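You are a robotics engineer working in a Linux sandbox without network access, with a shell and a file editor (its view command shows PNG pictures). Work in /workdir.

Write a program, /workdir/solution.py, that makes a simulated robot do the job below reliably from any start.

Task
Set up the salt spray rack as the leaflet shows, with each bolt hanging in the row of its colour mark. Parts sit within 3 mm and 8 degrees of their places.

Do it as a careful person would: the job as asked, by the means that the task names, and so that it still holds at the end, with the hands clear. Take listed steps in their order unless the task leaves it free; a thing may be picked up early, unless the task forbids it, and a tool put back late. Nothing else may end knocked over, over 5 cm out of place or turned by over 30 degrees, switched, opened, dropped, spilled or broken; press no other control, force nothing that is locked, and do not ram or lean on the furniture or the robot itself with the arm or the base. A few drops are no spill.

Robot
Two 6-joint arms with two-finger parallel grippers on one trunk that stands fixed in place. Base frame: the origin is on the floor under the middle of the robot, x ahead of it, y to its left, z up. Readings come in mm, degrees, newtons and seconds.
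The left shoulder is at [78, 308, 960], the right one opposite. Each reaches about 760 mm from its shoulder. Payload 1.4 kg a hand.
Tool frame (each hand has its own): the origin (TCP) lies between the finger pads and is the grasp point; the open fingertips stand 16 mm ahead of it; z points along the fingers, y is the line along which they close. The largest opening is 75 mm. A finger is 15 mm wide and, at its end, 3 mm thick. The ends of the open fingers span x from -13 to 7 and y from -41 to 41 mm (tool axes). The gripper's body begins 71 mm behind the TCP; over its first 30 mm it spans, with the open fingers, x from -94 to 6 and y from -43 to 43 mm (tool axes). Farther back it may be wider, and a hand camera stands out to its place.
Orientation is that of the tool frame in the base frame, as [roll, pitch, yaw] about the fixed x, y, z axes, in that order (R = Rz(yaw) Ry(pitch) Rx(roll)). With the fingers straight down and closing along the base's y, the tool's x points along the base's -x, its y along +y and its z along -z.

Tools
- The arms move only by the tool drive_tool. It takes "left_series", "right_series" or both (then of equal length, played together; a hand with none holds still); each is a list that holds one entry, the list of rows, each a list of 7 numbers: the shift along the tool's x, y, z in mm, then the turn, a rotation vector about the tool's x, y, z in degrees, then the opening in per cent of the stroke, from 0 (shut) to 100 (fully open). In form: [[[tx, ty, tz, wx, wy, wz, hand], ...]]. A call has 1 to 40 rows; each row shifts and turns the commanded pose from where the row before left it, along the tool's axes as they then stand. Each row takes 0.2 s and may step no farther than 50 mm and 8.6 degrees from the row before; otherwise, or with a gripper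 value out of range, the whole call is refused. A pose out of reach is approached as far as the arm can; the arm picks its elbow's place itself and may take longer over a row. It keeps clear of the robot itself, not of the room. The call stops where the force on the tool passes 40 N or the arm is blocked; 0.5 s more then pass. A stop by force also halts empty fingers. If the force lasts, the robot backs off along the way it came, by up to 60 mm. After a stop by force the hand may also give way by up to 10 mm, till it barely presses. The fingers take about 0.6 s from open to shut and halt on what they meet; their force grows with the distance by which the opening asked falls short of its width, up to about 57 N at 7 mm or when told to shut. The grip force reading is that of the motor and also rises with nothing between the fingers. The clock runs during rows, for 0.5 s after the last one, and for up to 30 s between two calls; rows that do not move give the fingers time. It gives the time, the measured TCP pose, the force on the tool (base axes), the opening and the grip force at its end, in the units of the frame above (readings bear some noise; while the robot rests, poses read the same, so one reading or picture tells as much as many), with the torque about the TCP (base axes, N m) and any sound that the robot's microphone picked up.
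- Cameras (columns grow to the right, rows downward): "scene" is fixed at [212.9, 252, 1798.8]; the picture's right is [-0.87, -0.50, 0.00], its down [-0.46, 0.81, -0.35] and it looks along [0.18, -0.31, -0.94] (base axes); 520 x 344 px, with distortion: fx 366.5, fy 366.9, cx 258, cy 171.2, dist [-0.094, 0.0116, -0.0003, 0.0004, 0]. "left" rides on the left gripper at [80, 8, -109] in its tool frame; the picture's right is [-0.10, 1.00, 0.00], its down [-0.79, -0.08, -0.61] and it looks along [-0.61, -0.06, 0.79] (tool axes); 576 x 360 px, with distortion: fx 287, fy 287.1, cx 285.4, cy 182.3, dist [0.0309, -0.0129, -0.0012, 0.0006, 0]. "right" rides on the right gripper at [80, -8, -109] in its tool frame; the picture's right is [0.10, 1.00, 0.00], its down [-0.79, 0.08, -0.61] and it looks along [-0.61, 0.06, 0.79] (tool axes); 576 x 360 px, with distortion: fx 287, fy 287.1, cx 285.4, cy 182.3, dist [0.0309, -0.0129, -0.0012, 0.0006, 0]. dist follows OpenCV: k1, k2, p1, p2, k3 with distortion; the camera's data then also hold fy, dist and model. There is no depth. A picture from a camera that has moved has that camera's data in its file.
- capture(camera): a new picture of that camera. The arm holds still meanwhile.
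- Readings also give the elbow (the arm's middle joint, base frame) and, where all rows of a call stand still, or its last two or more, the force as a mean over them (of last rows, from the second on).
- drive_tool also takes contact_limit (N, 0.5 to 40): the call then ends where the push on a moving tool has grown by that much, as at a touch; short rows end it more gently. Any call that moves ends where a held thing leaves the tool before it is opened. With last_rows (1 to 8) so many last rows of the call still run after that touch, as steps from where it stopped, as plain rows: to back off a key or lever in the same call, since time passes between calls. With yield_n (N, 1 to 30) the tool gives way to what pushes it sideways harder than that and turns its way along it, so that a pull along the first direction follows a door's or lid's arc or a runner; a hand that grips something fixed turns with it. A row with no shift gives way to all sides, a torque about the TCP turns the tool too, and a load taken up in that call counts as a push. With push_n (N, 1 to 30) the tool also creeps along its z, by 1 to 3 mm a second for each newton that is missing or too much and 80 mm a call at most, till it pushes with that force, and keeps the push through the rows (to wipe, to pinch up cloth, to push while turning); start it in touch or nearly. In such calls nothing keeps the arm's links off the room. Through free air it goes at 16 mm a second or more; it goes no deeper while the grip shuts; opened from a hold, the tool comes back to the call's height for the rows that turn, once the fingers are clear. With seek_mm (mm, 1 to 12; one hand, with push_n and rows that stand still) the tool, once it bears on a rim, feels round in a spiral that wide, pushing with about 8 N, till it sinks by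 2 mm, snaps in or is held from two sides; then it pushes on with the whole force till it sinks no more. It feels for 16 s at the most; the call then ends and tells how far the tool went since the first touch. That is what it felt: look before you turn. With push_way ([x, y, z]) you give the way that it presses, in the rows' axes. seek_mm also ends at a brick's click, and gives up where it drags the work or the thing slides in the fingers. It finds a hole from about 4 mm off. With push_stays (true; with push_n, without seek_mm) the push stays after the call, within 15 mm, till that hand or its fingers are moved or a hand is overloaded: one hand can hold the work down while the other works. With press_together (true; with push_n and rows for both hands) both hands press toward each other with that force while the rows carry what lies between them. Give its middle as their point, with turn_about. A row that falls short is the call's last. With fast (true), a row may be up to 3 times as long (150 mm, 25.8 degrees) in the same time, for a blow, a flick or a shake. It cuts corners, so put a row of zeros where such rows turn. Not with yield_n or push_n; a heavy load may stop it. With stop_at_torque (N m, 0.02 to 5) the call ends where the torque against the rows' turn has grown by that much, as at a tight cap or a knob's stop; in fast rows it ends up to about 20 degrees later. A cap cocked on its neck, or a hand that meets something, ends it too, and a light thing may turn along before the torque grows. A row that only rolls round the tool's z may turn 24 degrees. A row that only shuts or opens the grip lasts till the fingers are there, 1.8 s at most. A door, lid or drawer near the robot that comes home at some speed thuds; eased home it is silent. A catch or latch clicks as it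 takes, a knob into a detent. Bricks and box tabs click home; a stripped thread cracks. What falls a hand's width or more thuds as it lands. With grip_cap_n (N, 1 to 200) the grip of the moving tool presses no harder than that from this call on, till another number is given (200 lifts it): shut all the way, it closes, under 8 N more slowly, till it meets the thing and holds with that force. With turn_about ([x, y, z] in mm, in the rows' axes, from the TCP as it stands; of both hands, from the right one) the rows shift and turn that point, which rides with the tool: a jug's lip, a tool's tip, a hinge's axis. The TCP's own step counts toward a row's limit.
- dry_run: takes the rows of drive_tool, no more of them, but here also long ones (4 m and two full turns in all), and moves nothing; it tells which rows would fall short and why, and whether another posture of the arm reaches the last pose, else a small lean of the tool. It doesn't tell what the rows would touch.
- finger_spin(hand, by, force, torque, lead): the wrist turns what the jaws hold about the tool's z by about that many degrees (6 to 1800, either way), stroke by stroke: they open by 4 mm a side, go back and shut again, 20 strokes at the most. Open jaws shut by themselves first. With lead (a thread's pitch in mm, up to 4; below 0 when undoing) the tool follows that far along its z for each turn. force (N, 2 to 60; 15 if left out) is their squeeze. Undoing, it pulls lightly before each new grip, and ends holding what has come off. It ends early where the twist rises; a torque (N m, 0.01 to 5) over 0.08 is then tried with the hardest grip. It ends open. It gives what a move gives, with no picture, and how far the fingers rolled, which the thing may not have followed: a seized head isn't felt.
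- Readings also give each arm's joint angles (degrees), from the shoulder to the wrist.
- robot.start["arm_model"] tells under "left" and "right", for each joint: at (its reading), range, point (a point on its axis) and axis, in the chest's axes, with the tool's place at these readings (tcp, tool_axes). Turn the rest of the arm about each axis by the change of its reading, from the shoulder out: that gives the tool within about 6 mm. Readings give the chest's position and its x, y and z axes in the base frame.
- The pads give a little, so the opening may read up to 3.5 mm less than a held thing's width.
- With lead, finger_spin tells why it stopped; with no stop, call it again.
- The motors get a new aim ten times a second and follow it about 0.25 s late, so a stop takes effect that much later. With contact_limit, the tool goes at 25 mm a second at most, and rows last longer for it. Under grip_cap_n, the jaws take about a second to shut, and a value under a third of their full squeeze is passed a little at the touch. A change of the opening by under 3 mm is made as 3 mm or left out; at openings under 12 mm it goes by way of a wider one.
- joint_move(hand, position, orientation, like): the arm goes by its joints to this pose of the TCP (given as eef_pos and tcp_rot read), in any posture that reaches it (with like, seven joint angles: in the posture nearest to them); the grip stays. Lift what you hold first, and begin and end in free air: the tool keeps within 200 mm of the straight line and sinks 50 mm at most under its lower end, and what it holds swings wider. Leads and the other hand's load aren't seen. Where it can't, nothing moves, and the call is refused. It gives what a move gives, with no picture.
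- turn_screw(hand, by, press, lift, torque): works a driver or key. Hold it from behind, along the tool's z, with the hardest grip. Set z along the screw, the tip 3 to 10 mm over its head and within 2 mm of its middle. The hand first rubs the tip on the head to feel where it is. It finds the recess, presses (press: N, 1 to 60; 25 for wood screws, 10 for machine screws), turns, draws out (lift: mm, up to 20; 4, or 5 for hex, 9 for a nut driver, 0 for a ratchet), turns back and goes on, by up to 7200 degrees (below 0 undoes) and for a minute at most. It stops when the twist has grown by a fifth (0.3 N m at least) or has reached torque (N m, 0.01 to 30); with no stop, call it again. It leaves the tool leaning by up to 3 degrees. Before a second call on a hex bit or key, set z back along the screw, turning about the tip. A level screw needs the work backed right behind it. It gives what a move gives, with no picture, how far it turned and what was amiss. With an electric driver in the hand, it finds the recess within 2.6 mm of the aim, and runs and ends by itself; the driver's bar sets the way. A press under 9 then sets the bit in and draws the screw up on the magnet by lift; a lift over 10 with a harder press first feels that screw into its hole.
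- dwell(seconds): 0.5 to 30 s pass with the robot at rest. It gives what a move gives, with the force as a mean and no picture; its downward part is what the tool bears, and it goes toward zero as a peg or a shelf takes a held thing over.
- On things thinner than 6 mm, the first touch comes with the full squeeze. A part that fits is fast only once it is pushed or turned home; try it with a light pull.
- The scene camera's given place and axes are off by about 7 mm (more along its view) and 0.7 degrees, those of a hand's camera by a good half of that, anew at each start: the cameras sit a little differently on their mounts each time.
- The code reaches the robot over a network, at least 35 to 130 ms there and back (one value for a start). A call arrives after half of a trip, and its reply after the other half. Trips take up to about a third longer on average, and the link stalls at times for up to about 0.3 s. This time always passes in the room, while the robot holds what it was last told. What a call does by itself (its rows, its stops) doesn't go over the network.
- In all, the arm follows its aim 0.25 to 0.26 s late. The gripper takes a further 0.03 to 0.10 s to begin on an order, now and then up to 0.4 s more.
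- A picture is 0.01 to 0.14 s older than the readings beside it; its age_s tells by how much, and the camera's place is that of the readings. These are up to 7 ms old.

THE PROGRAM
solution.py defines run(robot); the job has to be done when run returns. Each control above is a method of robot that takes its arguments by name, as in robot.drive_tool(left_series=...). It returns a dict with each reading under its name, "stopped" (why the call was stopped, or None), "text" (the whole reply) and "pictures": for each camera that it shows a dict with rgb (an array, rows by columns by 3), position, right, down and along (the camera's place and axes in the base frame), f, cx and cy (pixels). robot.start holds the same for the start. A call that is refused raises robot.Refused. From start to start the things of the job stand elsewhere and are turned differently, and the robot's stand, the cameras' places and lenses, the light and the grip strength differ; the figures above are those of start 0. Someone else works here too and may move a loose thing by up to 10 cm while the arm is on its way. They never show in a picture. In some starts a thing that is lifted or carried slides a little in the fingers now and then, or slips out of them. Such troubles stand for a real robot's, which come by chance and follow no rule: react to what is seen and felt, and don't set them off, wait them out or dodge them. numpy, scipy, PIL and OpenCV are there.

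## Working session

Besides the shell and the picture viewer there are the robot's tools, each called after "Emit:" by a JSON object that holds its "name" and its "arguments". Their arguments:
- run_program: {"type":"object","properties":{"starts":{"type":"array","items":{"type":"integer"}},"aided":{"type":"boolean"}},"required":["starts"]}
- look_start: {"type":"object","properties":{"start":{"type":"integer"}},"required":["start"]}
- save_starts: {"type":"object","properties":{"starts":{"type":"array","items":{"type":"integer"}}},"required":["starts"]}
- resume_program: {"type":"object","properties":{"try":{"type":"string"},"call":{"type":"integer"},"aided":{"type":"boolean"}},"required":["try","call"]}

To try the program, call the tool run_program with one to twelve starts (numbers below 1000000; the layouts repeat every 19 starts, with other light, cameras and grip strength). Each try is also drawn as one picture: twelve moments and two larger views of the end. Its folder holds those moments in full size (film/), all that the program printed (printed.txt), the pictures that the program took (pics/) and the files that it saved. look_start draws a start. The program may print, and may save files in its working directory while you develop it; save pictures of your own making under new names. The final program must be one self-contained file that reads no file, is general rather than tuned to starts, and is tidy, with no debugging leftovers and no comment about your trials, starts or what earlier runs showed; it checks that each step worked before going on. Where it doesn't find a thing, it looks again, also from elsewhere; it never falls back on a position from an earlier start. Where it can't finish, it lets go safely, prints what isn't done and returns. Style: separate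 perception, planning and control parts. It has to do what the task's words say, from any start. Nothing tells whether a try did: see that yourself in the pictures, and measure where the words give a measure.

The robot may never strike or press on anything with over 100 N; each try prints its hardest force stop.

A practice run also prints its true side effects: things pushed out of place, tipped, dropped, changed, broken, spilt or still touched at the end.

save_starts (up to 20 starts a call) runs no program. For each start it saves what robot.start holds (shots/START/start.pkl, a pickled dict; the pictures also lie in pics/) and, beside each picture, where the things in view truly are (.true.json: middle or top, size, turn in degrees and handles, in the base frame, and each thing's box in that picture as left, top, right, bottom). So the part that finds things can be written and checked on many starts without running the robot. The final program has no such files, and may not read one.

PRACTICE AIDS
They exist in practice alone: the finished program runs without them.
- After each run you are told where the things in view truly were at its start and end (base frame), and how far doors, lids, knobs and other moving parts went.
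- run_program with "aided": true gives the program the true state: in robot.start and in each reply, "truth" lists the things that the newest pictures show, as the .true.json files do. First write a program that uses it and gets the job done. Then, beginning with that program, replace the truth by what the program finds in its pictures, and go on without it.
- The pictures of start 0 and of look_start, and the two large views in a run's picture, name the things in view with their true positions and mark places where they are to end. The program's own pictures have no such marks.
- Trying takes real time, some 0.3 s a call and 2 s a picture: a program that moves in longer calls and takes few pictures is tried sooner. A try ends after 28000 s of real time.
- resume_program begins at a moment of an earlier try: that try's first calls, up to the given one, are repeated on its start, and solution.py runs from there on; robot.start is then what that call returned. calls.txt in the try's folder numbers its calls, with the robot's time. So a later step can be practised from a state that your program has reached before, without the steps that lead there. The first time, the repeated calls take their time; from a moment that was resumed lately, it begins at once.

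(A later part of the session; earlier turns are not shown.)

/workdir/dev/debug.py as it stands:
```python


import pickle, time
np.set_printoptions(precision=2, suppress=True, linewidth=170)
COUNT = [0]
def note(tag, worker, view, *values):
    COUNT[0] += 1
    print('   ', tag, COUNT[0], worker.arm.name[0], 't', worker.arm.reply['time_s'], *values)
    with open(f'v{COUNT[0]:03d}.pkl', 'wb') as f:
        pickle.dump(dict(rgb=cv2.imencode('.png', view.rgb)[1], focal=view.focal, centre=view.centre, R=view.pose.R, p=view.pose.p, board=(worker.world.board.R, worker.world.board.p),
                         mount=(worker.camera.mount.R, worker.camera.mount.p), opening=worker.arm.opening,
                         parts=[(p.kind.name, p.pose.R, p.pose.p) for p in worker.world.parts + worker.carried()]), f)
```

```bash
cd /workdir; cut -c1-200 runs/007_start22/printed.txt | head -130
```

```text
    look 1 l t 12.0 0.21 800 [0. 0. 0. 0. 0. 0.]
    look 2 l t 14.4 0.63 889 [-22.08  -6.64  -2.05   1.91   0.42  -2.48]
    look 3 l t 16.6 0.62 739 [ 3.73  2.06 -2.17  0.25  0.14  0.15]
    look 4 l t 18.8 0.63 1015 [ 0.48 -2.18  0.74 -0.02 -0.26 -0.12]
[  80.73    5.76 -107.86]
    refit post 0.55 173 [ 0.59  0.53 -0.62  0.04 -0.21  0.  ]
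    refit post 0.56 177 [ 0.82  0.94 -0.57  0.3  -0.45  0.01]
    refit post 0.56 130 [ 0.72  0.67 -0.32  0.19 -0.49  0.01]
    refit post 0.55 77 [ 0.17  0.38 -0.51  0.11 -0.01  0.01]
    refit deck 0.6 861 [ 0.47  0.25 -0.51 -0.01  0.05 -0.1 ]
  hop 2.3 direct 2.3 arm 1 [58.  6.  0. 16.  0.] 35 goal
    look 5 l t 21.8 0.63 790 [ 1.07 -0.42  2.2  -0.22 -0.26 -0.31]
    refit post 0.59 68 [ 0.8  -0.78 -0.02  0.01  0.22  0.01]
    at grip [-1.67 -2.61  0.65  0.3  -0.37  0.  ]
    gripped 14.6 58.1 [-1.89 -1.03  0.67 -0.02 -0.46 -0.15]
    look 6 l t 26.7 0.64 676 [ 0.7  -0.89  0.55 -0.04 -0.13 -0.2 ]
    inspect 0.58 61 [ 0.41 -0.32 -0.33  0.1   0.07 -0.3 ]
    look 7 l t 31.5 0.61 512 [ 2.92  2.07  1.98  0.36 -0.21  0.16]
    inspect 0.53 61 [ 0.2  -0.03 -0.13 -0.    0.23  0.02]
    refit base 0.53 172 [-0.03  0.03 -0.05 -0.01  0.01 -0.05]
    hover [-0.64 -4.85  1.12 -0.77 -0.26 -0.17] [0. 0. 0. 0. 0. 0.]
    settled [ 2.53  0.28 -0.15 -0.25 -0.2   0.37]
    look 8 l t 34.2 0.6 523 [0.33 0.3  0.39 0.04 0.03 0.07]
    inspect 0.53 61 [ 0.01  0.17 -0.12 -0.09  0.12  0.3 ]
    hover [ 2.15 -0.24 -0.63 -0.54 -0.14  0.5 ] [ 0.02 -0.07 -0.06  0.35  0.02 -0.16]
    settled [-1.11 -0.26  2.26 -0.03 -0.06 -0.06]
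    look 9 l t 36.7 0.59 514 [-0.96 -0.29 -0.83  0.12  0.09 -0.1 ]
    inspect 0.53 61 [ 0.18  0.05 -0.09 -0.01  0.2   0.05]
    hover [ 0.06 -0.27  3.14 -0.33 -0.27  0.06] [-0.04  0.24 -0.31  0.34  0.   -0.18]
    down 12 [ 0.02 -0.03  0.65 -0.11 -0.21 -0.29] [ 2.2 -1.2 -0.6]
    down 7 [-0.98  0.37  0.74  0.11  0.16  0.05] [ 4.1 -3.8  0.6]
    down 2 [-0.75 -0.07 -0.15  0.19  0.11 -0.18] [-2.6  3.3  0.7]
    home [-0.67  0.02 -2.29  0.12  0.19  0.14] [ 2.  -2.1  0.2]
    look 10 l t 42.7 0.61 575 [-0.22  0.15 -0.22  0.07  0.01 -0.04]
    refit post 0.56 76 [ 0.21  0.05  0.23  0.35  0.72 -0.  ]
    placed (np.float64(0.7501630638111022), np.float64(0.8029540916356788))
  hop 0.4 direct 0.4 arm 1 [58.  6.  0. 16.  0.] 15 goal
    look 11 l t 45.9 0.57 881 [ 0.37 -0.21  0.35 -0.22 -0.19  0.08]
    refit post 0.53 68 [ 0.57 -1.7  -0.14 -0.4   0.15 -0.14]
    at grip [-2.26  0.28 -0.32  0.19 -0.21  0.08]
    gripped 14.6 57.7 [-1.47  0.35 -0.65  0.17 -0.11 -0.02]
    look 12 l t 50.5 0.58 843 [ 0.55  0.48 -0.54 -0.02 -0.02  0.13]
    inspect 0.5 57 [ 0.5  -0.46  0.95  0.17  0.55 -0.02]
    look 13 l t 54.8 0.64 474 [ 0.32  0.18  0.37 -0.02 -0.08  0.07]
    inspect 0.52 58 [-0.06  0.1   0.35 -0.05 -0.25  0.01]
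    refit base 0.63 239 [-0.07 -0.03 -0.01  0.01  0.    0.06]
    hover [-0.45  1.31 -4.29  0.43  0.82  0.11] [-0.04  0.24 -0.31  0.34  0.   -0.18]
    settled [-1.49 -1.12  1.97  0.13  0.23 -0.28]
    look 14 l t 57.1 0.65 450 [-0.2   0.13 -0.1   0.04  0.01  0.03]
    inspect 0.49 58 [ 0.08  0.04  0.03 -0.03  0.05  0.05]
    hover [-1.23 -1.36  2.12  0.03  0.19 -0.27] [-0.08  0.1   0.22 -0.22 -0.04 -0.08]
    settled [ 1.93 -0.48 -2.05 -0.15 -0.16 -0.17]
    look 15 l t 59.4 0.64 477 [-0.53 -0.36 -0.09 -0.08  0.06 -0.05]
    inspect 0.5 58 [-0.16  0.05  0.18 -0.04  0.01  0.05]
    hover [ 2.34  0.03 -1.83 -0.12 -0.21 -0.07] [-0.02 -0.12  0.3   0.08  0.04  0.08]
    settled [-2.16  0.32  3.78 -0.16 -0.07  0.  ]
    look 16 l t 61.7 0.64 440 [ 0.09  0.09 -0.54  0.08 -0.01  0.04]
    inspect 0.52 58 [ 0.04 -0.02 -0.04  0.02  0.13 -0.02]
    hover [-2.2   0.13  4.3  -0.29 -0.19 -0.06] [-0.05  0.63 -0.53  0.26  0.09  0.03]
    settled [ 2.02 -1.78  1.73 -0.15 -0.36  0.1 ]
    down 12 [ 1.11 -0.73 -0.35  0.14 -0.17 -0.14] [ 2.8 -1.9  1. ]
    down 7 [ 0.06  0.14 -1.97  0.11  0.17  0.15] [-1.4  1.1  1.1]
    down 2 [-1.33  1.78 -2.9   0.41  0.58 -0.12] [ 5.2 -2.5  1.6]
    home [-1.72  1.09 -4.84  0.3   0.51  0.09] [-5.9  3.2 -0.5]
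    look 17 l t 70.7 0.65 572 [0.08 0.29 0.22 0.01 0.01 0.02]
    refit post 0.42 78 [ 0.32 -0.08  0.18  0.5   0.95  0.01]
    placed (np.float64(1.0479580276712135), np.float64(1.073428505873001))
  hop 0.8 direct 0.8 arm 1 [58.  6.  0. 16.  0.] 20 goal
    look 18 l t 73.5 0.62 648 [ 0.3  -0.16  0.64 -0.02 -0.13  0.03]
    refit post 0.56 70 [ 0.55 -0.78 -0.05 -0.22  0.17 -0.09]
    at grip [ 1.08  0.55  2.92 -0.16  0.18 -0.08]
    gripped 14.6 58.0 [ 1.01  0.05  2.84 -0.09  0.17 -0.17]
    look 19 l t 78.0 0.63 605 [ 0.16 -0.85  0.08 -0.14 -0.06 -0.11]
    inspect 0.54 62 [ 0.34  0.19  0.03 -0.14  0.19  0.24]
    look 20 l t 83.6 0.57 576 [ 0.06  0.22 -1.19  0.12 -0.02  0.08]
    inspect 0.39 62 [-0.09 -0.58  0.86  0.27 -0.21 -0.43]
    refit base 0.55 208 [ 0.01  0.05 -0.08  0.    0.01 -0.07]
    hover [ 1.97  0.22  1.72  0.4  -0.07 -0.37] [-0.11  0.55 -0.11  0.2   0.03 -0.08]
    settled [ 1.08  0.84 -2.11  0.35  0.11  0.05]
    look 21 l t 85.9 0.58 580 [-0.36  0.09 -0.57  0.16 -0.02 -0.01]
    inspect 0.42 62 [-0.13 -0.21  0.34  0.09  0.24 -0.15]
    hover [ 1.4   0.89 -1.26  0.12 -0.13 -0.06] [-0.14 -0.03  0.64 -0.21 -0.1   0.01]
    settled [-1.52  0.19  0.28 -0.14  0.11  0.  ]
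    look 22 l t 88.2 0.58 580 [-0.5  -0.36  0.2  -0.07  0.03 -0.09]
    inspect 0.41 62 [-0.09 -0.03  0.3   0.01  0.14 -0.02]
    hover [-1.08  0.79  0.33 -0.16 -0.02  0.08] [-0.16  0.35 -0.03  0.11  0.01 -0.05]
    settled [ 1.68 -0.39  2.14 -0.35 -0.1   0.24]
    look 23 l t 90.5 0.57 576 [ 0.23 -0.22  0.4  -0.04 -0.07  0.04]
    inspect 0.42 62 [-0.16 -0.08  0.09  0.03 -0.03 -0.04]
    hover [ 1.3   0.06  1.76 -0.26 -0.05  0.17] [-0.04  0.48  0.02  0.16  0.09 -0.13]
    settled [ 0.84  1.58 -1.64  0.35 -0.07 -0.15]
    down 12 [ 0.74 -0.88  0.98 -0.17  0.04  0.31] [ 1.8 -1.7  1.2]
    down 7 [ 1.37 -1.23 -0.94 -0.17 -0.08  0.15] [-3.7  4.5  1.5]
    down 2 [ 1.09 -1.17 -6.05 -0.1  -0.01  0.05] [ 2.  -2.6  4.2]
    look 24 l t 96.3 0.56 567 [-0.36 -0.28 -0.    0.01 -0.03 -0.04]
    inspect 0.34 62 [ 0.23 -0.08 -0.11  0.02  0.44 -0.01]
    stuck [ 1.64 -1.03  1.93 -0.41 -0.31  0.08]
    seek 3.799999999999997 time_s: 100.1 left_eef_pos: [412.4, -116.9, 827.9] left_tcp_rot: [-179.2, 21.3, 137.7] left_wrist_force: [-0.8, 1.0, 0.0] left_mean force: [-0.04, -0.19, 5.43] left_torque: 
    home [-0.79  2.42  1.6   0.2   0.07  0.05] [ 4.1 -5.6  0.2]
    look 25 l t 103.1 0.6 629 [-0.71 -0.26 -0.45  0.05  0.02 -0.08]
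    refit post 0.34 70 [-0.07 -0.4  -1.73  1.04  1.43  0.01]
    placed (np.float64(2.234867236602984), np.float64(1.7636645774138346))
  hop 0.2 direct 0.2 arm 1 [58.  6.  0. 16.  0.] 0 goal
    look 26 l t 107.3 0.57 500 [-0.07 -0.29  0.63 -0.1   0.02  0.11]
    refit post 0.38 58 [ 0.36 -0.25 -0.04 -0.19 -0.22  0.01]
    at grip [-1.   -1.74  0.44  0.57 -0.22  0.25]
    gripped 14.6 58.1 [-1.17 -0.88  0.04  0.37 -0.21  0.25]
    look 27 l t 112.2 0.59 474 [ 1.11  0.34  0.28 -0.02 -0.23  0.25]
    inspect 0.43 45 [-1.17 -0.53 -0.1   0.42 -0.85  0.1 ]
    look 28 l t 117.2 0.61 648 [ 0.5   0.27 -0.85 -0.11 -0.02  0.15]
    inspect 0.47 45 [-0.01  0.24 -0.11 -0.13 -0.09 -0.09]
    refit base 0.65 296 [-0.2  -0.05  0.05  0.01  0.   -0.  ]
    hover [ 1.72 -0.71  3.1  -0.23 -0.3  -0.36] [ 0.    0.32  0.1   0.09 -0.04  0.08]
    settled [-0.7  -1.8   3.   -0.23 -0.21 -0.09]
    look 29 l t 119.5 0.61 648 [-0.37 -0.02 -0.49  0.02  0.05 -0.11]
    inspect 0.46 45 [-0.01  0.12 -0.07 -0.09 -0.07 -0.03]
    hover [-0.37 -1.87  3.43 -0.26 -0.14 -0.01] [-0.13  0.62 -0.01  0.1  -0.04 -0.02]
    settled [-0.27  1.15  0.71  0.28  0.17 -0.  ]
    look 30 l t 121.7 0.6 663 [-0.06 -0.16 -0.15  0.04 -0.04 -0.06]
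    inspect 0.46 45 [ 0.05  0.14  0.05 -0.12  0.06 -0.02]
    hover [-0.32  1.14  0.91  0.11  0.25  0.03] [-0.11  0.48  0.33 -0.31 -0.13 -0.  ]
    settled [ 2.14 -0.67  0.9  -0.28 -0.19  0.02]
    look 31 l t 124.0 0.6 647 [-0.09 -0.04 -0.07 -0.03  0.03  0.01]
    inspect 0.48 45 [ 0.03 -0.08 -0.23  0.04 -0.14  0.03]
    hover [ 2.34 -0.56  0.73 -0.12 -0.15  0.04] [-0.01  0.42  0.63 -0.33 -0.05  0.09]
    settled [-3.17  0.09 -1.43  0.19  0.5  -0.25]
    down 12 [ 0.13 -0.41 -0.69 -0.01  0.08  0.11] [ 0.7 -0.9  1.1]
    down 7 [ 2.39 -1.77 -1.04 -0.23 -0.25 -0.05] [-5.8  4.1  0.5]
    down 2 [ 1.68 -0.96 -5.92 -0.1  -0.11 -0.06] [-1.7  1.4  4.6]
    look 32 l t 129.8 0.61 625 [ 0.27  0.74  0.16  0.08 -0.01  0.07]
```

```bash
cd /workdir && cat dev/ex2.py dev/ex3.py | cut -c1-220; for r in 003 005; do echo == $r; wc runs/${r}_start0/printed.txt; head -70 runs/${r}_start0/printed.txt | cut -c1-110; done
```

```text
def run(robot):
    a=A(robot,'right'); b=A(robot,'left')
    a.go([450,-250,920],tool_R(10,10))
    q0=ik('right',a.p,a.R)
    for j in (0,1,3,4,5,6):
        for d in [0.3,0.6,.9,1.2,1.5,1.8,1.5,1.2,.9,.6,.3,0,-.3,-.6,-.9,-1.2,-1.5,0]:
            q=q0.copy(); q[j]+=d*(1 if j<4 else 2); a.goq(q)
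    for p,y,t in [([450,-350,920],0,0),([450,-200,920],0,0),([450,-100,920],0,5),([500,-100,900],25,15),([520,0,900],35,25),([400,-50,950],30,0),([400,-50,950],0,-5),([420,-150,950],60,0),([420,-300,950],60,0),([450,-300
        if a.go(p,tool_R(y,t)): a.snap()
    for p,y,t in [([450,250,920],0,0),([450,150,920],0,0),([520,180,870],0,10),([450,180,880],0,-5),([420,200,880],-45,0),([420,200,880],45,0),([480,50,900],-20,15),([500,-20,850],-30,20),([450,0,950],-30,10),([450,100,9
        if b.go(p,tool_R(y,t)): b.snap()
    a.snap('scene')
    pickle.dump((a.log,a.shots,b.log,b.shots),open('ex.pkl','wb'))
def run(robot):
    a=A(robot,'right'); b=A(robot,'left')
    a.go([330,-330,900],tool_R(0,0))
    for g in (100,70,45,20,0):
        a.go(a.p,g=g); a.snap()
    a.go(a.p,g=100)
    a.go([380,-50,950],tool_R(0,0))
    for p,y,t in [([340,130,1050],-85,45),([300,110,1000],-70,55),([260,60,1020],-45,55),([400,150,1000],-100,50)]:
        if b.go(p,tool_R(y,t)): b.snap()
    b.go([300,110,1000],tool_R(-70,55))
    a.go([380,-120,950],tool_R(-50,0)); b.snap()
    a.go([380,-120,950],tool_R(-80,0)); b.snap()
    a.go([330,-120,950],tool_R(100,0)); b.snap()
    b.go([300,400,1000],tool_R(0,0))
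    a.go([480,-200,900],tool_R(10,15))
    n0=len(a.log)
    rng=np.random.default_rng(0)
    # repeated vertical approaches
    for k in range(6):
        a.go([480,-200,915]); a.go([480,-200,900],step=3)
    # decaying dither
    for k in range(8):
        p=np.array([480,-200,900.])+rng.uniform(-15,15,3); q=ik('right',p,a.R); R=a.R
        amp=np.array([.9,2,0,1.5,1.8,1.2,1.2])*[1,1,1,-1,1,1,1]
        a.path([fk('right',q+amp*f*(-1)**i) for i,f in enumerate(np.linspace(1,0.2,8))]+[(p,R)])
    # pulses
    for j,amps in ((0,(.4,.6,.8,1.)),(1,(1.2,1.5,1.8,2.2)),(3,(.8,1.1,1.4,1.8)),(4,(1,1.4,1.8,2.4)),(5,(.7,1,1.3,1.6))):
        for am in amps:
            for sg in (1,1,-1,-1):
                r=a.r; q=ik('right',np.array(r['right_eef_pos']),rpy(r['right_tcp_rot'])); q[3]-=.3
                d=np.zeros(7); d[j]=am*sg
                a.path([fk('right',q),fk('right',q+d),fk('right',q)])
    pickle.dump((a.log[n0:],a.shots,b.log,b.shots),open('ex.pkl','wb'))
== 003
  35  363 2085 runs/003_start0/printed.txt
['Refused', 'start']
cmd [ 400. -300. 1000.] err [-5.4  0.6 -0.1] [0.5 0.5 0.1] F [-3.9, -1.5, -2.1] None 2.4 []
time_s: 2.4
left_eef_pos: [287.8, 423.1, 969.4]
left_tcp_rot: [179.0, -0.7, -179.7]
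left_wrist_force: [1.0, -0.1, 0.5]
left_torque: [0.01, 0.01, 0.04]
left_opening: 74.9
left_finger_force: 0.0
left_joint angles: [-23.7, 6.0, 0.0, 100.8, 73.4, 91.2, -23.4]
left_elbow: [103.9, 318.9, 1222.8]
right_eef_pos: [394.6, -299.4, 999.9]
right_tcp_rot: [179.5, 9.5, 180.0]
right_wrist_force: [-3.9, -1.5, -2.1]
right_torque: [0.05, 0.09, 0.1]
right_opening: 74.9
right_finger_force: 0.1
right_joint angles: [-0.1, 14.8, 0.0, 82.3, 73.4, 89.5, -0.1]
right_elbow: [147.9, -299.8, 1215.1]
right joints allow a turn about the tool's z of: [120.0, -120.0]
chest position: [0.2, 0.1, 959.9]
chest axes: [[1.0, 0.0, 0.0], [0.0, 1.0, 0.0], [0.0, 0.0, 1.0]]
taken dict_keys(['stopped', 'text', 'taken', 'truth', 'pictures'])
cmd [ 600. -200. 1050.] err [-27.5 -17.5  -2.2] [ 0.4  3.  -1.7] F [-5.6, -1.2, -1.6] None 4.6 []
cmd [ 620. -100. 1030.] err [ -46.3 -100.9   14.2] [ 0.2  2.8 -1. ] F [-4.0, -0.7, 0.8] None 5.4 []
cmd [ 630. -200.  950.] err [-56.2 -97.5   1.1] [ 0.1  4.6 -1.4] F [11.6, 0.5, 3.7] None 7.0 []
cmd [ 620. -100.  950.] err [-53.3 -97.6   8.2] [ 0.3  3.4 -1. ] F [-11.8, -3.4, -4.4] None 8.4 []
cmd [600.   0. 950.] err [-55.5 -99.9   9.1] [-0.5  4.4 -1.1] F [-5.7, -3.9, -2.1] None 9.8 []
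cmd [ 620.   20. 1020.] err [-43. -99.  10.] [ 0.3  3.  -1.2] F [-11.6, -6.4, -6.1] None 11.2 []
cmd [ 640. -200.  870.] err [-60.8 -97.5  14.2] [-0.5  3.2 -1.9] F [2.5, 1.1, 2.8] None 13.6 []
cmd [ 640. -100.  870.] err [-58.  -99.8   9.4] [ 0.1  2.8 -0.9] F [-7.9, -2.2, -1.5] None 15.0 []
cmd [630.   0. 870.] err [-56.4 -98.8   8.5] [ 0.   4.1 -1.1] F [7.4, 3.5, 2.5] None 16.4 []
cmd [ 450. -100.  900.] err [-52.8 -96.1  13.7] [-0.8  3.4 -1. ] F [-3.7, 0.4, -3.0] None 18.7 []
cmd [ 450. -100.  900.] err [-53.7 -96.   13.9] [-0.9  3.6 -1. ] F [0.7, 0.9, -0.7] None 19.9 []
cmd [ 450. -100.  900.] err [-53.9 -96.   14. ] [-0.9  3.7 -1. ] F [2.3, 0.8, -1.1] None 20.9 []
== 005
0 0 0 runs/005_start0/printed.txt
```

```bash
cd /workdir; ls; ls src dev runs; wc -l src/*.py; cat dev/build.sh
```

```text
__pycache__
dev
pics
runs
shots
solution.py
src
start0
v
dev:
build.sh
debug.py
ex1.py
ex2.py
ex3.py
ex4.py
ex5.py
exlib.py
g0.py
g1.py
g2.py
g3.py
kin.py
lib.py
mont.py
poses0.pkl
poses1.pkl
s0.py
s1.py
s2.py
s3.py
s4.py
s5.py
s6.py
s7.py
surv.py
t1.py

runs:
002_start14
003_start0
004_start0
005_start0
006_start19
006_start22
006_start25
006_start33
007_start22

src:
a_geometry.py
b_models.py
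c_vision.py
d_world.py
e_detect.py
e_scene.py
f_plan.py
f_task.py
g_arm.py
h_worker.py
  239 src/a_geometry.py
  262 src/b_models.py
  185 src/c_vision.py
  140 src/d_world.py
  230 src/e_detect.py
   96 src/e_scene.py
   74 src/f_plan.py
  180 src/f_task.py
   91 src/g_arm.py
  140 src/h_worker.py
 1637 total
#!/bin/bash
cd /workdir; cat src/*.py dev/debug.py "$@" > solution.py; python -m py_compile solution.py
```

```bash
cd /workdir; cat src/a_geometry.py src/b_models.py
```

```text
import numpy as np
import cv2
from scipy.spatial import ConvexHull
from scipy.spatial.transform import Rotation

# ======================================================================================
# Geometry (mm and degrees, base frame unless noted)
# ======================================================================================

UP = np.array([0., 0., 1.])


def vec(*values):
    return np.array(values, float)


def norm(v):
    return np.linalg.norm(v, axis=-1)


def unit(v):
    return v / np.maximum(norm(v), 1e-9)[..., None]


def rot(turn):
    """Rotation matrix (or matrices) of a rotation vector."""
    return Rotation.from_rotvec(np.radians(turn)).as_matrix()


def turn_of(matrix):
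    """Rotation vector of a rotation matrix."""
    return np.degrees(Rotation.from_matrix(matrix).as_rotvec())


def angle(a, b):
    return np.degrees(np.arccos(np.clip((unit(a) * unit(b)).sum(-1), -1, 1)))


def align(a, b):
    """The smallest rotation that takes direction a to direction b."""
    return rot(unit(np.cross(a, b)) * angle(a, b)[..., None])


def skew(v):
    return np.cross(np.eye(3), v)


class Pose:
    """A rigid transform; R and p may also hold a whole batch of them."""

    def __init__(self, R=None, p=(0, 0, 0)):
        self.R = np.eye(3) if R is None else np.asarray(R, float)
        self.p = np.zeros(self.R.shape[:-1]) + p

    def __matmul__(self, other):
        return Pose(self.R @ other.R, (self.R @ other.p[..., None])[..., 0] + self.p)

    def __getitem__(self, index):
        return Pose(self.R[index], self.p[index])

    def __call__(self, points):
        if np.ndim(points) == 1:
            return self.R @ np.asarray(points, float) + self.p
        return points @ np.swapaxes(self.R, -1, -2) + self.p[..., None, :]

    @property
    def axis(self):
        return self.R[..., 2]

    def inv(self):
        back = np.swapaxes(self.R, -1, -2)
        return Pose(back, -(back @ self.p[..., None])[..., 0])

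    def shifted(self, shift):
        p = self.p + shift
        return Pose(np.broadcast_to(self.R, p.shape[:-1] + (3, 3)), p)

    def moved(self, twist, centre=None):
        """Turned by twist[3:] about a centre (its own origin), then shifted by twist[:3]."""
        centre = self.p if centre is None else centre
        turn = rot(twist[3:])
        return Pose(turn @ self.R, turn @ (self.p - centre) + centre + twist[:3])

    def twist_to(self, other):
        return np.concatenate([other.p - self.p, turn_of(other.R @ self.R.T)])


def circle(radius, z, count, x=0., y=0., phase=0.):
    a = np.radians(phase + np.arange(count) * 360 / count)
    return np.column_stack([x + radius * np.cos(a), y + radius * np.sin(a), np.full(count, z)])


class Shape:
    """Convex pieces, for sight lines and clearance, and the edges that a camera sees."""

    def __init__(self, step=3.):
        self.step = step
        self.hulls, self.planes, self.cones = [], [], []
        self.points = np.zeros((0, 3))
        self.tangents = np.zeros((0, 3))

    def solid(self, corners):
        corners = np.array(corners, float)
        self.hulls.append(corners)
        self.planes.append(np.unique(ConvexHull(corners).equations.round(5), axis=0))
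        return self

    def _mark(self, points, tangents):
        self.points = np.vstack([self.points, points])
        self.tangents = np.vstack([self.tangents, tangents])
        return self

    def _samples(self, a, b):
        count = max(1, int(round(norm(b - a) / self.step)))
        step = (b - a) / count
        return a + (np.arange(count)[:, None] + .5) * step, np.tile(step, (count, 1))

    def line(self, a, b):
        return self._mark(*self._samples(np.array(a, float), np.array(b, float)))

    def loop(self, corners):
        for a, b in zip(corners, np.roll(corners, 1, axis=0)):
            self.line(a, b)
        return self

    def ring(self, radius, z, x=0., y=0.):
        count = max(14, int(2 * np.pi * radius / self.step))
        along = circle(2 * np.pi * radius / count, 0, count, phase=90)
        return self._mark(circle(radius, z, count, x, y), along)

    def patch(self, x0, x1, y0, y1, z):
        return self.loop([(x0, y0, z), (x1, y0, z), (x1, y1, z), (x0, y1, z)])

    def prism(self, top, z0, foot=False):
        top = np.array(top, float)
        bottom = top * [1, 1, 0] + z0 * UP
        self.solid(np.vstack([top, bottom])).loop(top)
        for a, b in zip(top, bottom):
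            self.line(a, b)
        return self.loop(bottom) if foot else self

    def box(self, x0, x1, y0, y1, z0, z1, foot=False):
        return self.prism([(x0, y0, z1), (x1, y0, z1), (x1, y1, z1), (x0, y1, z1)], z0, foot)

    def cone(self, r0, z0, r1, z1, x=0., y=0.):
        self.cones.append((r0, z0, r1, z1, x, y))
        return self.solid(np.vstack([circle(r0, z0, 14, x, y), circle(r1, z1, 14, x, y)]))

    def edges(self, eye):
        """Edge samples and their steps, with the outlines of the round sides seen from eye."""
        found = [(self.points, self.tangents)]
        for r0, z0, r1, z1, x, y in self.cones:
            cosine = (r0 + (r1 - r0) * (eye[2] - z0) / (z1 - z0)) / (np.hypot(eye[0] - x, eye[1] - y) + 1e-6)
            if abs(cosine) < 1:
                for a in np.arctan2(eye[1] - y, eye[0] - x) + np.arccos(cosine) * vec(-1, 1):
                    out = vec(np.cos(a), np.sin(a), 0)
                    found.append(self._samples(vec(x, y, z0) + r0 * out, vec(x, y, z1) + r1 * out))
        return np.vstack([f[0] for f in found]), np.vstack([f[1] for f in found])

    def hides(self, points, eye, skin=.25):
        """Which points lie behind or inside the shape, seen from eye."""
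        hidden = np.zeros(len(points), bool)
        rays = unit(points - eye)
        for hull, planes in zip(self.hulls, self.planes):
            middle = hull.mean(0)
            aside = (middle - eye) @ (middle - eye) - (rays @ (middle - eye)) ** 2
            near = np.flatnonzero((aside < ((hull - middle) ** 2).sum(1).max()) & ~hidden)
            if len(near):
                at_point = points[near] @ planes[:, :3].T + planes[:, 3] + skin
                at_eye = planes[:, :3] @ eye + planes[:, 3] + skin
                cross = at_point / (at_point - at_eye + 1e-12)
                enter = np.where(at_point > 0, np.where(at_eye > 0, 2, cross), 0).max(1)
                hidden[near] = enter < np.where(at_eye > 0, cross, 1).min(1)
        return hidden


class Body:
    """A shape at a pose."""

    def __init__(self, shape, pose):
        self.shape, self.pose = shape, pose

    def hides(self, points, eye):
        back = self.pose.inv()
        return self.shape.hides(back(points), back(eye))

    def edges(self, eye, others=()):
        """The edge samples that are in sight of eye, and their steps."""
        points, steps = self.shape.edges(self.pose.inv()(eye))
        points, steps = self.pose(points), steps @ self.pose.R.T
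        for body in (self, *others):
            seen = ~body.hides(points, eye)
            points, steps = points[seen], steps[seen]
        return points, steps

    def hulls(self):
        return [self.pose(hull) for hull in self.shape.hulls]


def cell_index(rows, columns, size):
    """Flat index of the nearest cell of a map or picture."""
    rows, columns = (np.maximum(np.minimum(v + .5, n - 1), 0).astype(np.int32) for v, n in zip((rows, columns), size))
    return rows * size[1] + columns


class Relief:
    """A height map of everything that a hand has to keep clear of."""

    CELL = 2.
    CORNER = vec(-100, -900)
    SIZE = (620, 900)

    def __init__(self, bodies, below=None):
        self.heights = np.zeros(self.SIZE, np.float32) if below is None else below.heights.copy()
        self.grown = {}
        for body in bodies:
            for hull, planes in zip(body.hulls(), body.shape.planes):
                normals = planes[:, :3] @ body.pose.R.T
                self._raise(hull, normals, planes[:, 3] - normals @ body.pose.p)

    def _raise(self, hull, normals, offsets):
        low = np.maximum((hull[:, :2].min(0) - self.CORNER) / self.CELL, 0).astype(int)
        high = np.minimum((hull[:, :2].max(0) - self.CORNER) / self.CELL + 2, self.SIZE).astype(int)
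        if (high > low).all():
            x = (self.CORNER[0] + self.CELL * np.arange(low[0], high[0]))[:, None, None]
            y = (self.CORNER[1] + self.CELL * np.arange(low[1], high[1]))[None, :, None]
            slope = np.where(abs(normals[:, 2]) < 1e-4, 1e-4, normals[:, 2])
            levels = -(normals[:, 0] * x + normals[:, 1] * y + offsets) / slope
            top, bottom = levels[..., slope > 0].min(-1), levels[..., slope < 0].max(-1)
            patch = self.heights[low[0]:high[0], low[1]:high[1]]
            np.maximum(patch, np.where(top >= bottom, top, 0), out=patch)

    def gap(self, points, margin=0):
        """Height of the points above all that lies within margin around them."""
        cells = int(round(margin / self.CELL))
        if cells not in self.grown:
            self.grown[cells] = cv2.dilate(self.heights, cv2.getStructuringElement(cv2.MORPH_ELLIPSE, (2 * cells + 1,) * 2))
        rows, columns = ((points[..., k] - self.CORNER[k]) / self.CELL for k in range(2))
        return points[..., 2] - self.grown[cells].take(cell_index(rows, columns, self.SIZE))


# ======================================================================================
# What the things of the job look like (board frame: origin under the board's middle)
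# ======================================================================================

TABLE_Z, BOARD_Z, BASE_Z, BLOCK_Z, DECK_Z = 740., 752., 768., 782., 824.
TABLE = (-234., 466., -600., 600.)
BLOCK = (4.5, 100.5, -341., -189.)
BLOCK_HOLES = [(x, y) for x in (20., 85.) for y in (-205., -265., -325.)]
TUBE_SEAT, FUNNEL_SEAT = (-75., -295.), (-75., -360.)
POST_SEATS = [(-80., 194. + 52 * i) for i in range(4)]
DECK_SEAT = (50., 275., 760.)
LEAFLET_X = 200.
PINS = [(-35., -74.), (-35., -119.)]
POST_HOLES = [(44., -28.), (44., 122.), (-44., -28.), (-44., 122.)]
SOCKET = (28., -98.)
DECK_Y = 47.
ROWS = (45., 0., -45.)
MARK_X = -50.
HEX_RADIUS = 13.75


def board_shape():
    shape = Shape(10).box(-130, 130, -400, 400, TABLE_Z, BOARD_Z, foot=True)
    shape.step = 5
    shape.box(*BLOCK, BOARD_Z, BLOCK_Z, foot=True).box(-92, -68, 181, 363, BOARD_Z, 764, foot=True)
    for x, y in BLOCK_HOLES:
        shape.ring(8.7, BLOCK_Z, x, y)
    for (x, y), half, radius, top in ((TUBE_SEAT, 22, 17.1, 760), (FUNNEL_SEAT, 18.5, 12.7, 766)):
        shape.box(x - half, x + half, y - half, y + half, BOARD_Z, top, foot=True).ring(radius, top, x, y)
    for x in (-1, 1):
        for y in (-1, 1):
            shape.box(60.5 * x, 68 * x, 120 * y, 148 * y, BOARD_Z, 758).box(40 * x, 68 * x, 140.5 * y, 148 * y, BOARD_Z, 758)
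    return shape.box(-127, -107, -85, 85, BOARD_Z - 1, BOARD_Z + .1)


def table_shape():
    return Shape(16).box(*TABLE, TABLE_Z - 30, TABLE_Z)


def leaflet_shape(half=210.):
    """The leaflet on its stand; the origin lies under the middle of its lower edge."""
    side = ((0, TABLE_Z), (0, 746), (148, 1002), (152, 1000), (170, TABLE_Z))
    shape = Shape(12).solid([(x, y, z) for y in (-half, half) for x, z in side])
    return shape.loop([(0, -half, 746), (0, half, 746), (148, half, 1002), (148, -half, 1002)])


def base_shape():
    shape = Shape(4).box(-60, 60, -140, 140, BOARD_Z, BASE_Z, foot=True).ring(16.7, BASE_Z, *SOCKET)
    for x, y in POST_HOLES:
        shape.ring(5.1, BASE_Z, x, y)
    for x, y in PINS:
        shape.cone(6.1, BASE_Z, 6.1, 788, x, y).ring(6.1, 788, x, y)
    for row in ROWS:
        shape.patch(MARK_X - 7, MARK_X + 7, DECK_Y + row - 15, DECK_Y + row + 15, BASE_Z)
    return shape


def deck_shape():
    shape = Shape(4).box(-56, 56, -87, 87, 0, 8, foot=True).box(-4.8, 4.8, -24.7, 24.7, 8, 30, foot=True)
    for side in (-1, 1):
        for y in (-75, 75):
            shape.ring(5.4, 8, 44 * side, y)
        for y in ROWS:
            shape.ring(8.4, 8, 34 * side, y)
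    return shape


def nut_shape():
    return Shape(3).prism(circle(HEX_RADIUS, 14, 6), 0, foot=True).ring(8.6, 14).ring(8.6, 0)


def bolt_shape():
    return Shape(3).prism(circle(HEX_RADIUS, 60, 6), 50.5, foot=True).cone(8, 0, 8, 50.5).ring(7.9, 2)


def post_shape():
    shape = Shape(3).cone(5, 0, 5, 10).cone(8, 10, 8, 66).cone(5, 66, 5, 76)
    return shape.ring(4.9, 0).ring(8, 10).ring(8, 66).ring(4.9, 76)


def tube_shape():
    return Shape(4).cone(15.8, 0, 15.8, 85).ring(15.8, 0).ring(15.8, 85).ring(13, 85)


def funnel_shape():
    shape = Shape(4).cone(11.5, 0, 11.5, 9).cone(13.5, 9, 28, 37.5).cone(28, 37.5, 28, 48)
    return shape.ring(11.5, 0).ring(13.5, 9).ring(28, 48).ring(25.7, 48)


class Kind:
    """A sort of part, with its axis along z.

    period: the turn about its axis after which it looks the same (0 if it is round);
    attitudes: the (tilt, spin) in which it may come to rest; force: how hard it is gripped;
    grips: (height on the axis, place along the fingers, spin, width, cost) of the ways to hold it."""

    def __init__(self, name, shape, count, middle, period, attitudes, force, grips):
        self.name, self.shape, self.count, self.middle = name, shape, count, vec(0, 0, middle)
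        self.period, self.force, self.grips = period, force, np.array(grips, float)
        self.skin = np.vstack([shape.points] + [
            circle(r, z, 14, x, y) for r0, z0, r1, z1, x, y in shape.cones
            for r, z in np.linspace((r0, z0), (r1, z1), 2 + int((z1 - z0) / 8))])
        self.length = self.skin[:, 2].max()
        step = np.clip(400 / norm(self.skin - self.middle).max(), 6, 20)
        self.rests = [attitude(heading, tilt, spin) for tilt, spin in attitudes
                      for heading in np.arange(0, 360 if tilt % 180 else period or 1, step)]
        self.spins = Pose(rot(np.arange(0, 360, period or 15)[:, None] * UP))


def attitude(heading, tilt=0., spin=0.):
    return Rotation.from_euler('ZYZ', (heading, tilt, spin), degrees=True).as_matrix()


def hexagon_grips(height, places):
    return [(height, place, spin, 27.7 * np.cos(np.radians(30 - abs(spin))), cost + extra)
            for place, extra in places for spin, cost in ((0, 0), (15, 6), (-15, 6), (30, 5))]


NUT = Kind('nut', nut_shape(), 2, 7, 60, [(0, 0), (20, 30), (38, 0), (38, 30), (60, 30), (90, 30)],
           45, hexagon_grips(7, ((11, 0), (8, .5))))
BOLT = Kind('bolt', bolt_shape(), 6, 36, 60, [(0, 0), (72, 30), (85, 30), (90, 30), (99, 30), (180, 0)],
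            200, hexagon_grips(55, ((11, 0), (8, .5))))
POST = Kind('post', post_shape(), 4, 38, 0, [(0, 0), (78, 0), (90, 0)], 200, [(58, 6, 0, 16, 0), (58, 12, 0, 16, 2)])
DECK = Kind('deck', deck_shape(), 1, 4, 180, [(0, 0)], 200, [(20, 8, 0, 50, 0), (20, 8, 90, 10, 0)])
TUBE = Kind('tube', tube_shape(), 1, 42.5, 0, [(tilt, 0) for tilt in (0, 25, 38, 50, 64, 80, 90, 100, 115, 130, 180)],
            20, [(72, 6, 0, 31, 0), (72, 11, 0, 31, 1)])
FUNNEL = Kind('funnel', funnel_shape(), 1, 28, 0, [(0, 0), (52, 0), (66, 0), (80, 0), (180, 0)],
              12, [(43, 11, 0, 56, 0), (43, 8, 0, 56, 1)])
KINDS = (NUT, BOLT, POST, DECK, TUBE, FUNNEL)


class Part(Body):
    """A part of the rack; a bolt also has a finish."""

    def __init__(self, kind, pose, finish=None):
        super().__init__(kind.shape, pose)
        self.kind, self.finish = kind, finish

    @property
    def middle(self):
        return self.pose(self.kind.middle)


# ======================================================================================
# The robot's build
# ======================================================================================

FINGER_TIP = 15.5
FULL_OPENING = 75.


def finger_section(z, opening):
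    """Corners of a finger's cross section at z (tool frame): front outer, front inner, back inner, back outer."""
    outer = opening / 2 + np.interp(-z, [-FINGER_TIP, 11.1, 52.8], [2.6, 7.3, 24.5])
    inner = opening / 2 + .037 * (FINGER_TIP - z)
    back = -7.5 - .84 * (FINGER_TIP - z)
    return np.array([(5.8, outer, z), (5.8, inner, z), (back, inner, z), (back, outer, z)])


def hand_shape(opening):
    """The fingers and the body of a gripper, in its tool frame."""
    shape = Shape(2.5)
    for side in (-1, 1):
        tip, neck, heel, root = (finger_section(z, opening) * [1, side, 1] for z in (FINGER_TIP, -11.1, -52.8, -66))
        for lower, upper in ((tip, neck), (neck, heel), (heel, root)):
            shape.solid(np.vstack([lower, upper]))
        shape.line(tip[0], neck[0]).line(neck[0], heel[0]).line(tip[2], heel[2]).line(tip[0], tip[1])
    half = max(opening / 2 + 25, 43)
    return shape.solid([(x, y, z) for x in (-94, 6) for y in (-half, half) for z in (-62, -100)])


def hand_probes(opening, side):
    """Points on a hand for clearance checks (tool frame), in groups by the gap that they should keep."""
    def fingers(levels):
        rows = [np.linspace(section[a], section[b], 2 + int(norm(section[a] - section[b]) / 12))
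                for section in (finger_section(z, opening) for z in levels) for a, b in ((0, 3), (1, 2))]
        return np.vstack(rows + [row * [1, -1, 1] for row in rows])

    half = max(opening / 2 + 25, 43)
    body = [(x, y, -62) for x in np.linspace(-94, 6, 7) for y in np.linspace(-half, half, 7)]
    body += [(x, y, z) for x in (-94, 6) for y in np.linspace(-43, 43, 5) for z in (-80, -100)]
    motor = np.vstack([circle(32, z, 8, -HAND_ASIDE) for z in (-120, -150, -180)])
    cube = np.array([(x, y, z) for x in (-14, 0, 14) for y in (-14, 0, 14) for z in (-26, 1)])
    camera = cube @ rot([0, -37.6, 0]).T + (80, 8 * side, -109)
    stick = np.linspace((0, 4 * side, -114), (70, 8 * side, -114), 5)
    return [fingers((FINGER_TIP, 10, 4)), fingers((-3, -11, -20, -30, -41, -53)), np.vstack([body, motor, camera, stick])]


PLATFORM = Shape().box(-70, 155, -441, 441, 815, 860)
JOINT_LOW = vec(-148, -88, 2, -88, 2, -118)
JOINT_HIGH = vec(173, 118, 175, 88, 178, 118)
UPPER_ARM, FOREARM, FOREARM_DROP, WRIST, HAND, HAND_ASIDE = 264., 245., 60., 74., 166.3, 44.
FINGERS_DOWN = np.diag([-1., 1., -1.])


def tool_turn(heading, tilt=0., bank=0.):
    """Tool orientation: fingers down, banked sideways, tilted ahead, turned to a heading."""
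    angles = np.stack(np.broadcast_arrays(bank, -np.asarray(tilt), heading), -1)
    turns = Rotation.from_euler('xyz', angles.reshape(-1, 3), degrees=True).as_matrix()
    return turns.reshape(angles.shape + (3,)) @ FINGERS_DOWN


class Kinematics:
    """Closed-form kinematics of one arm; side is 1 for the left and -1 for the right."""

    def __init__(self, side):
        self.side = side
        self.foot = vec(60, 300 * side, 960)

    def links(self, joints):
        """The tool's pose, and the places of the elbow and the wrist."""
        q = np.radians(np.moveaxis(np.asarray(joints, float), -1, 0))[..., None]
        out = np.cos(q[0]) * vec(1, 0, 0) - self.side * np.sin(q[0]) * vec(0, 1, 0)
        rise = np.pi / 2 - q[1] - q[2]
        elbow = self.foot + out * (20 + UPPER_ARM * np.sin(q[1])) + UP * UPPER_ARM * np.cos(q[1])
        wrist = (elbow + out * (FOREARM * np.cos(rise) - FOREARM_DROP * np.sin(rise))
                 + UP * (FOREARM * np.sin(rise) + FOREARM_DROP * np.cos(rise)))
        pitch, swing = np.pi / 2 - q[3] + rise, self.side * (q[4] - np.pi / 2)
        down = np.sin(pitch) * out - np.cos(pitch) * UP
        z = np.cos(swing) * down + np.sin(swing) * np.cross(UP, out)
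        back = -np.cos(pitch) * out - np.sin(pitch) * UP
        x = np.cos(q[5]) * back - self.side * np.sin(q[5]) * np.cross(z, back)
        tool = Pose(np.stack([x, np.cross(z, x), z], -1), wrist + WRIST * down + HAND * z + HAND_ASIDE * x)
        return tool, elbow, wrist

    def forward(self, joints):
        return self.links(joints)[0]

    def inverse(self, tool):
        """Joint angles for a pose (or a batch); NaN where it is out of reach."""
        x, z = tool.R[..., 0], tool.R[..., 2]
        centre = tool.p - HAND_ASIDE * x - HAND * z - self.foot
        out = unit(centre * [1, 1, 0])
        swing = np.arcsin(np.clip((z * np.cross(UP, out)).sum(-1), -1, 1))
        pitch = np.arctan2((z * out).sum(-1), -z[..., 2])
        u = norm(centre[..., :2]) - WRIST * np.sin(pitch) - 20
        v = centre[..., 2] + WRIST * np.cos(pitch)
        span = np.hypot(u, v)
        with np.errstate(invalid='ignore'):
            lift = np.arctan2(v, u) + np.arccos(
                (span ** 2 + UPPER_ARM ** 2 - FOREARM ** 2 - FOREARM_DROP ** 2) / (2 * span * UPPER_ARM))
        rise = (np.arctan2(v - UPPER_ARM * np.sin(lift), u - UPPER_ARM * np.cos(lift))
                - np.arctan2(FOREARM_DROP, FOREARM))
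        back = -np.cos(pitch)[..., None] * out - np.sin(pitch)[..., None] * UP
        roll = np.arctan2((x * np.cross(z, back)).sum(-1), (x * back).sum(-1))
        return np.degrees(np.stack([
            -self.side * np.arctan2(out[..., 1], out[..., 0]), np.pi / 2 - lift, lift - rise,
            np.pi / 2 - pitch + rise, np.pi / 2 + self.side * swing, -self.side * roll], -1))

    def jacobian(self, joints):
        """Twist of the tool for a degree of each joint."""
        here, there = self.forward(joints), self.forward(joints + .01 * np.eye(6))
        return np.hstack([there.p - here.p, turn_of(there.R @ here.R.T)]).T / .01

    @staticmethod
    def slack(joints):
        """Degrees to the nearest joint limit or to a stretched elbow; negative beyond."""
        low = np.maximum(JOINT_LOW, [-100, -40, 22, -88, 25, -118])
        high = np.minimum(JOINT_HIGH, [100, 118, 160, 88, 155, 118])
        return np.nan_to_num(np.minimum(joints - low, high - joints).min(-1), nan=-99)
```

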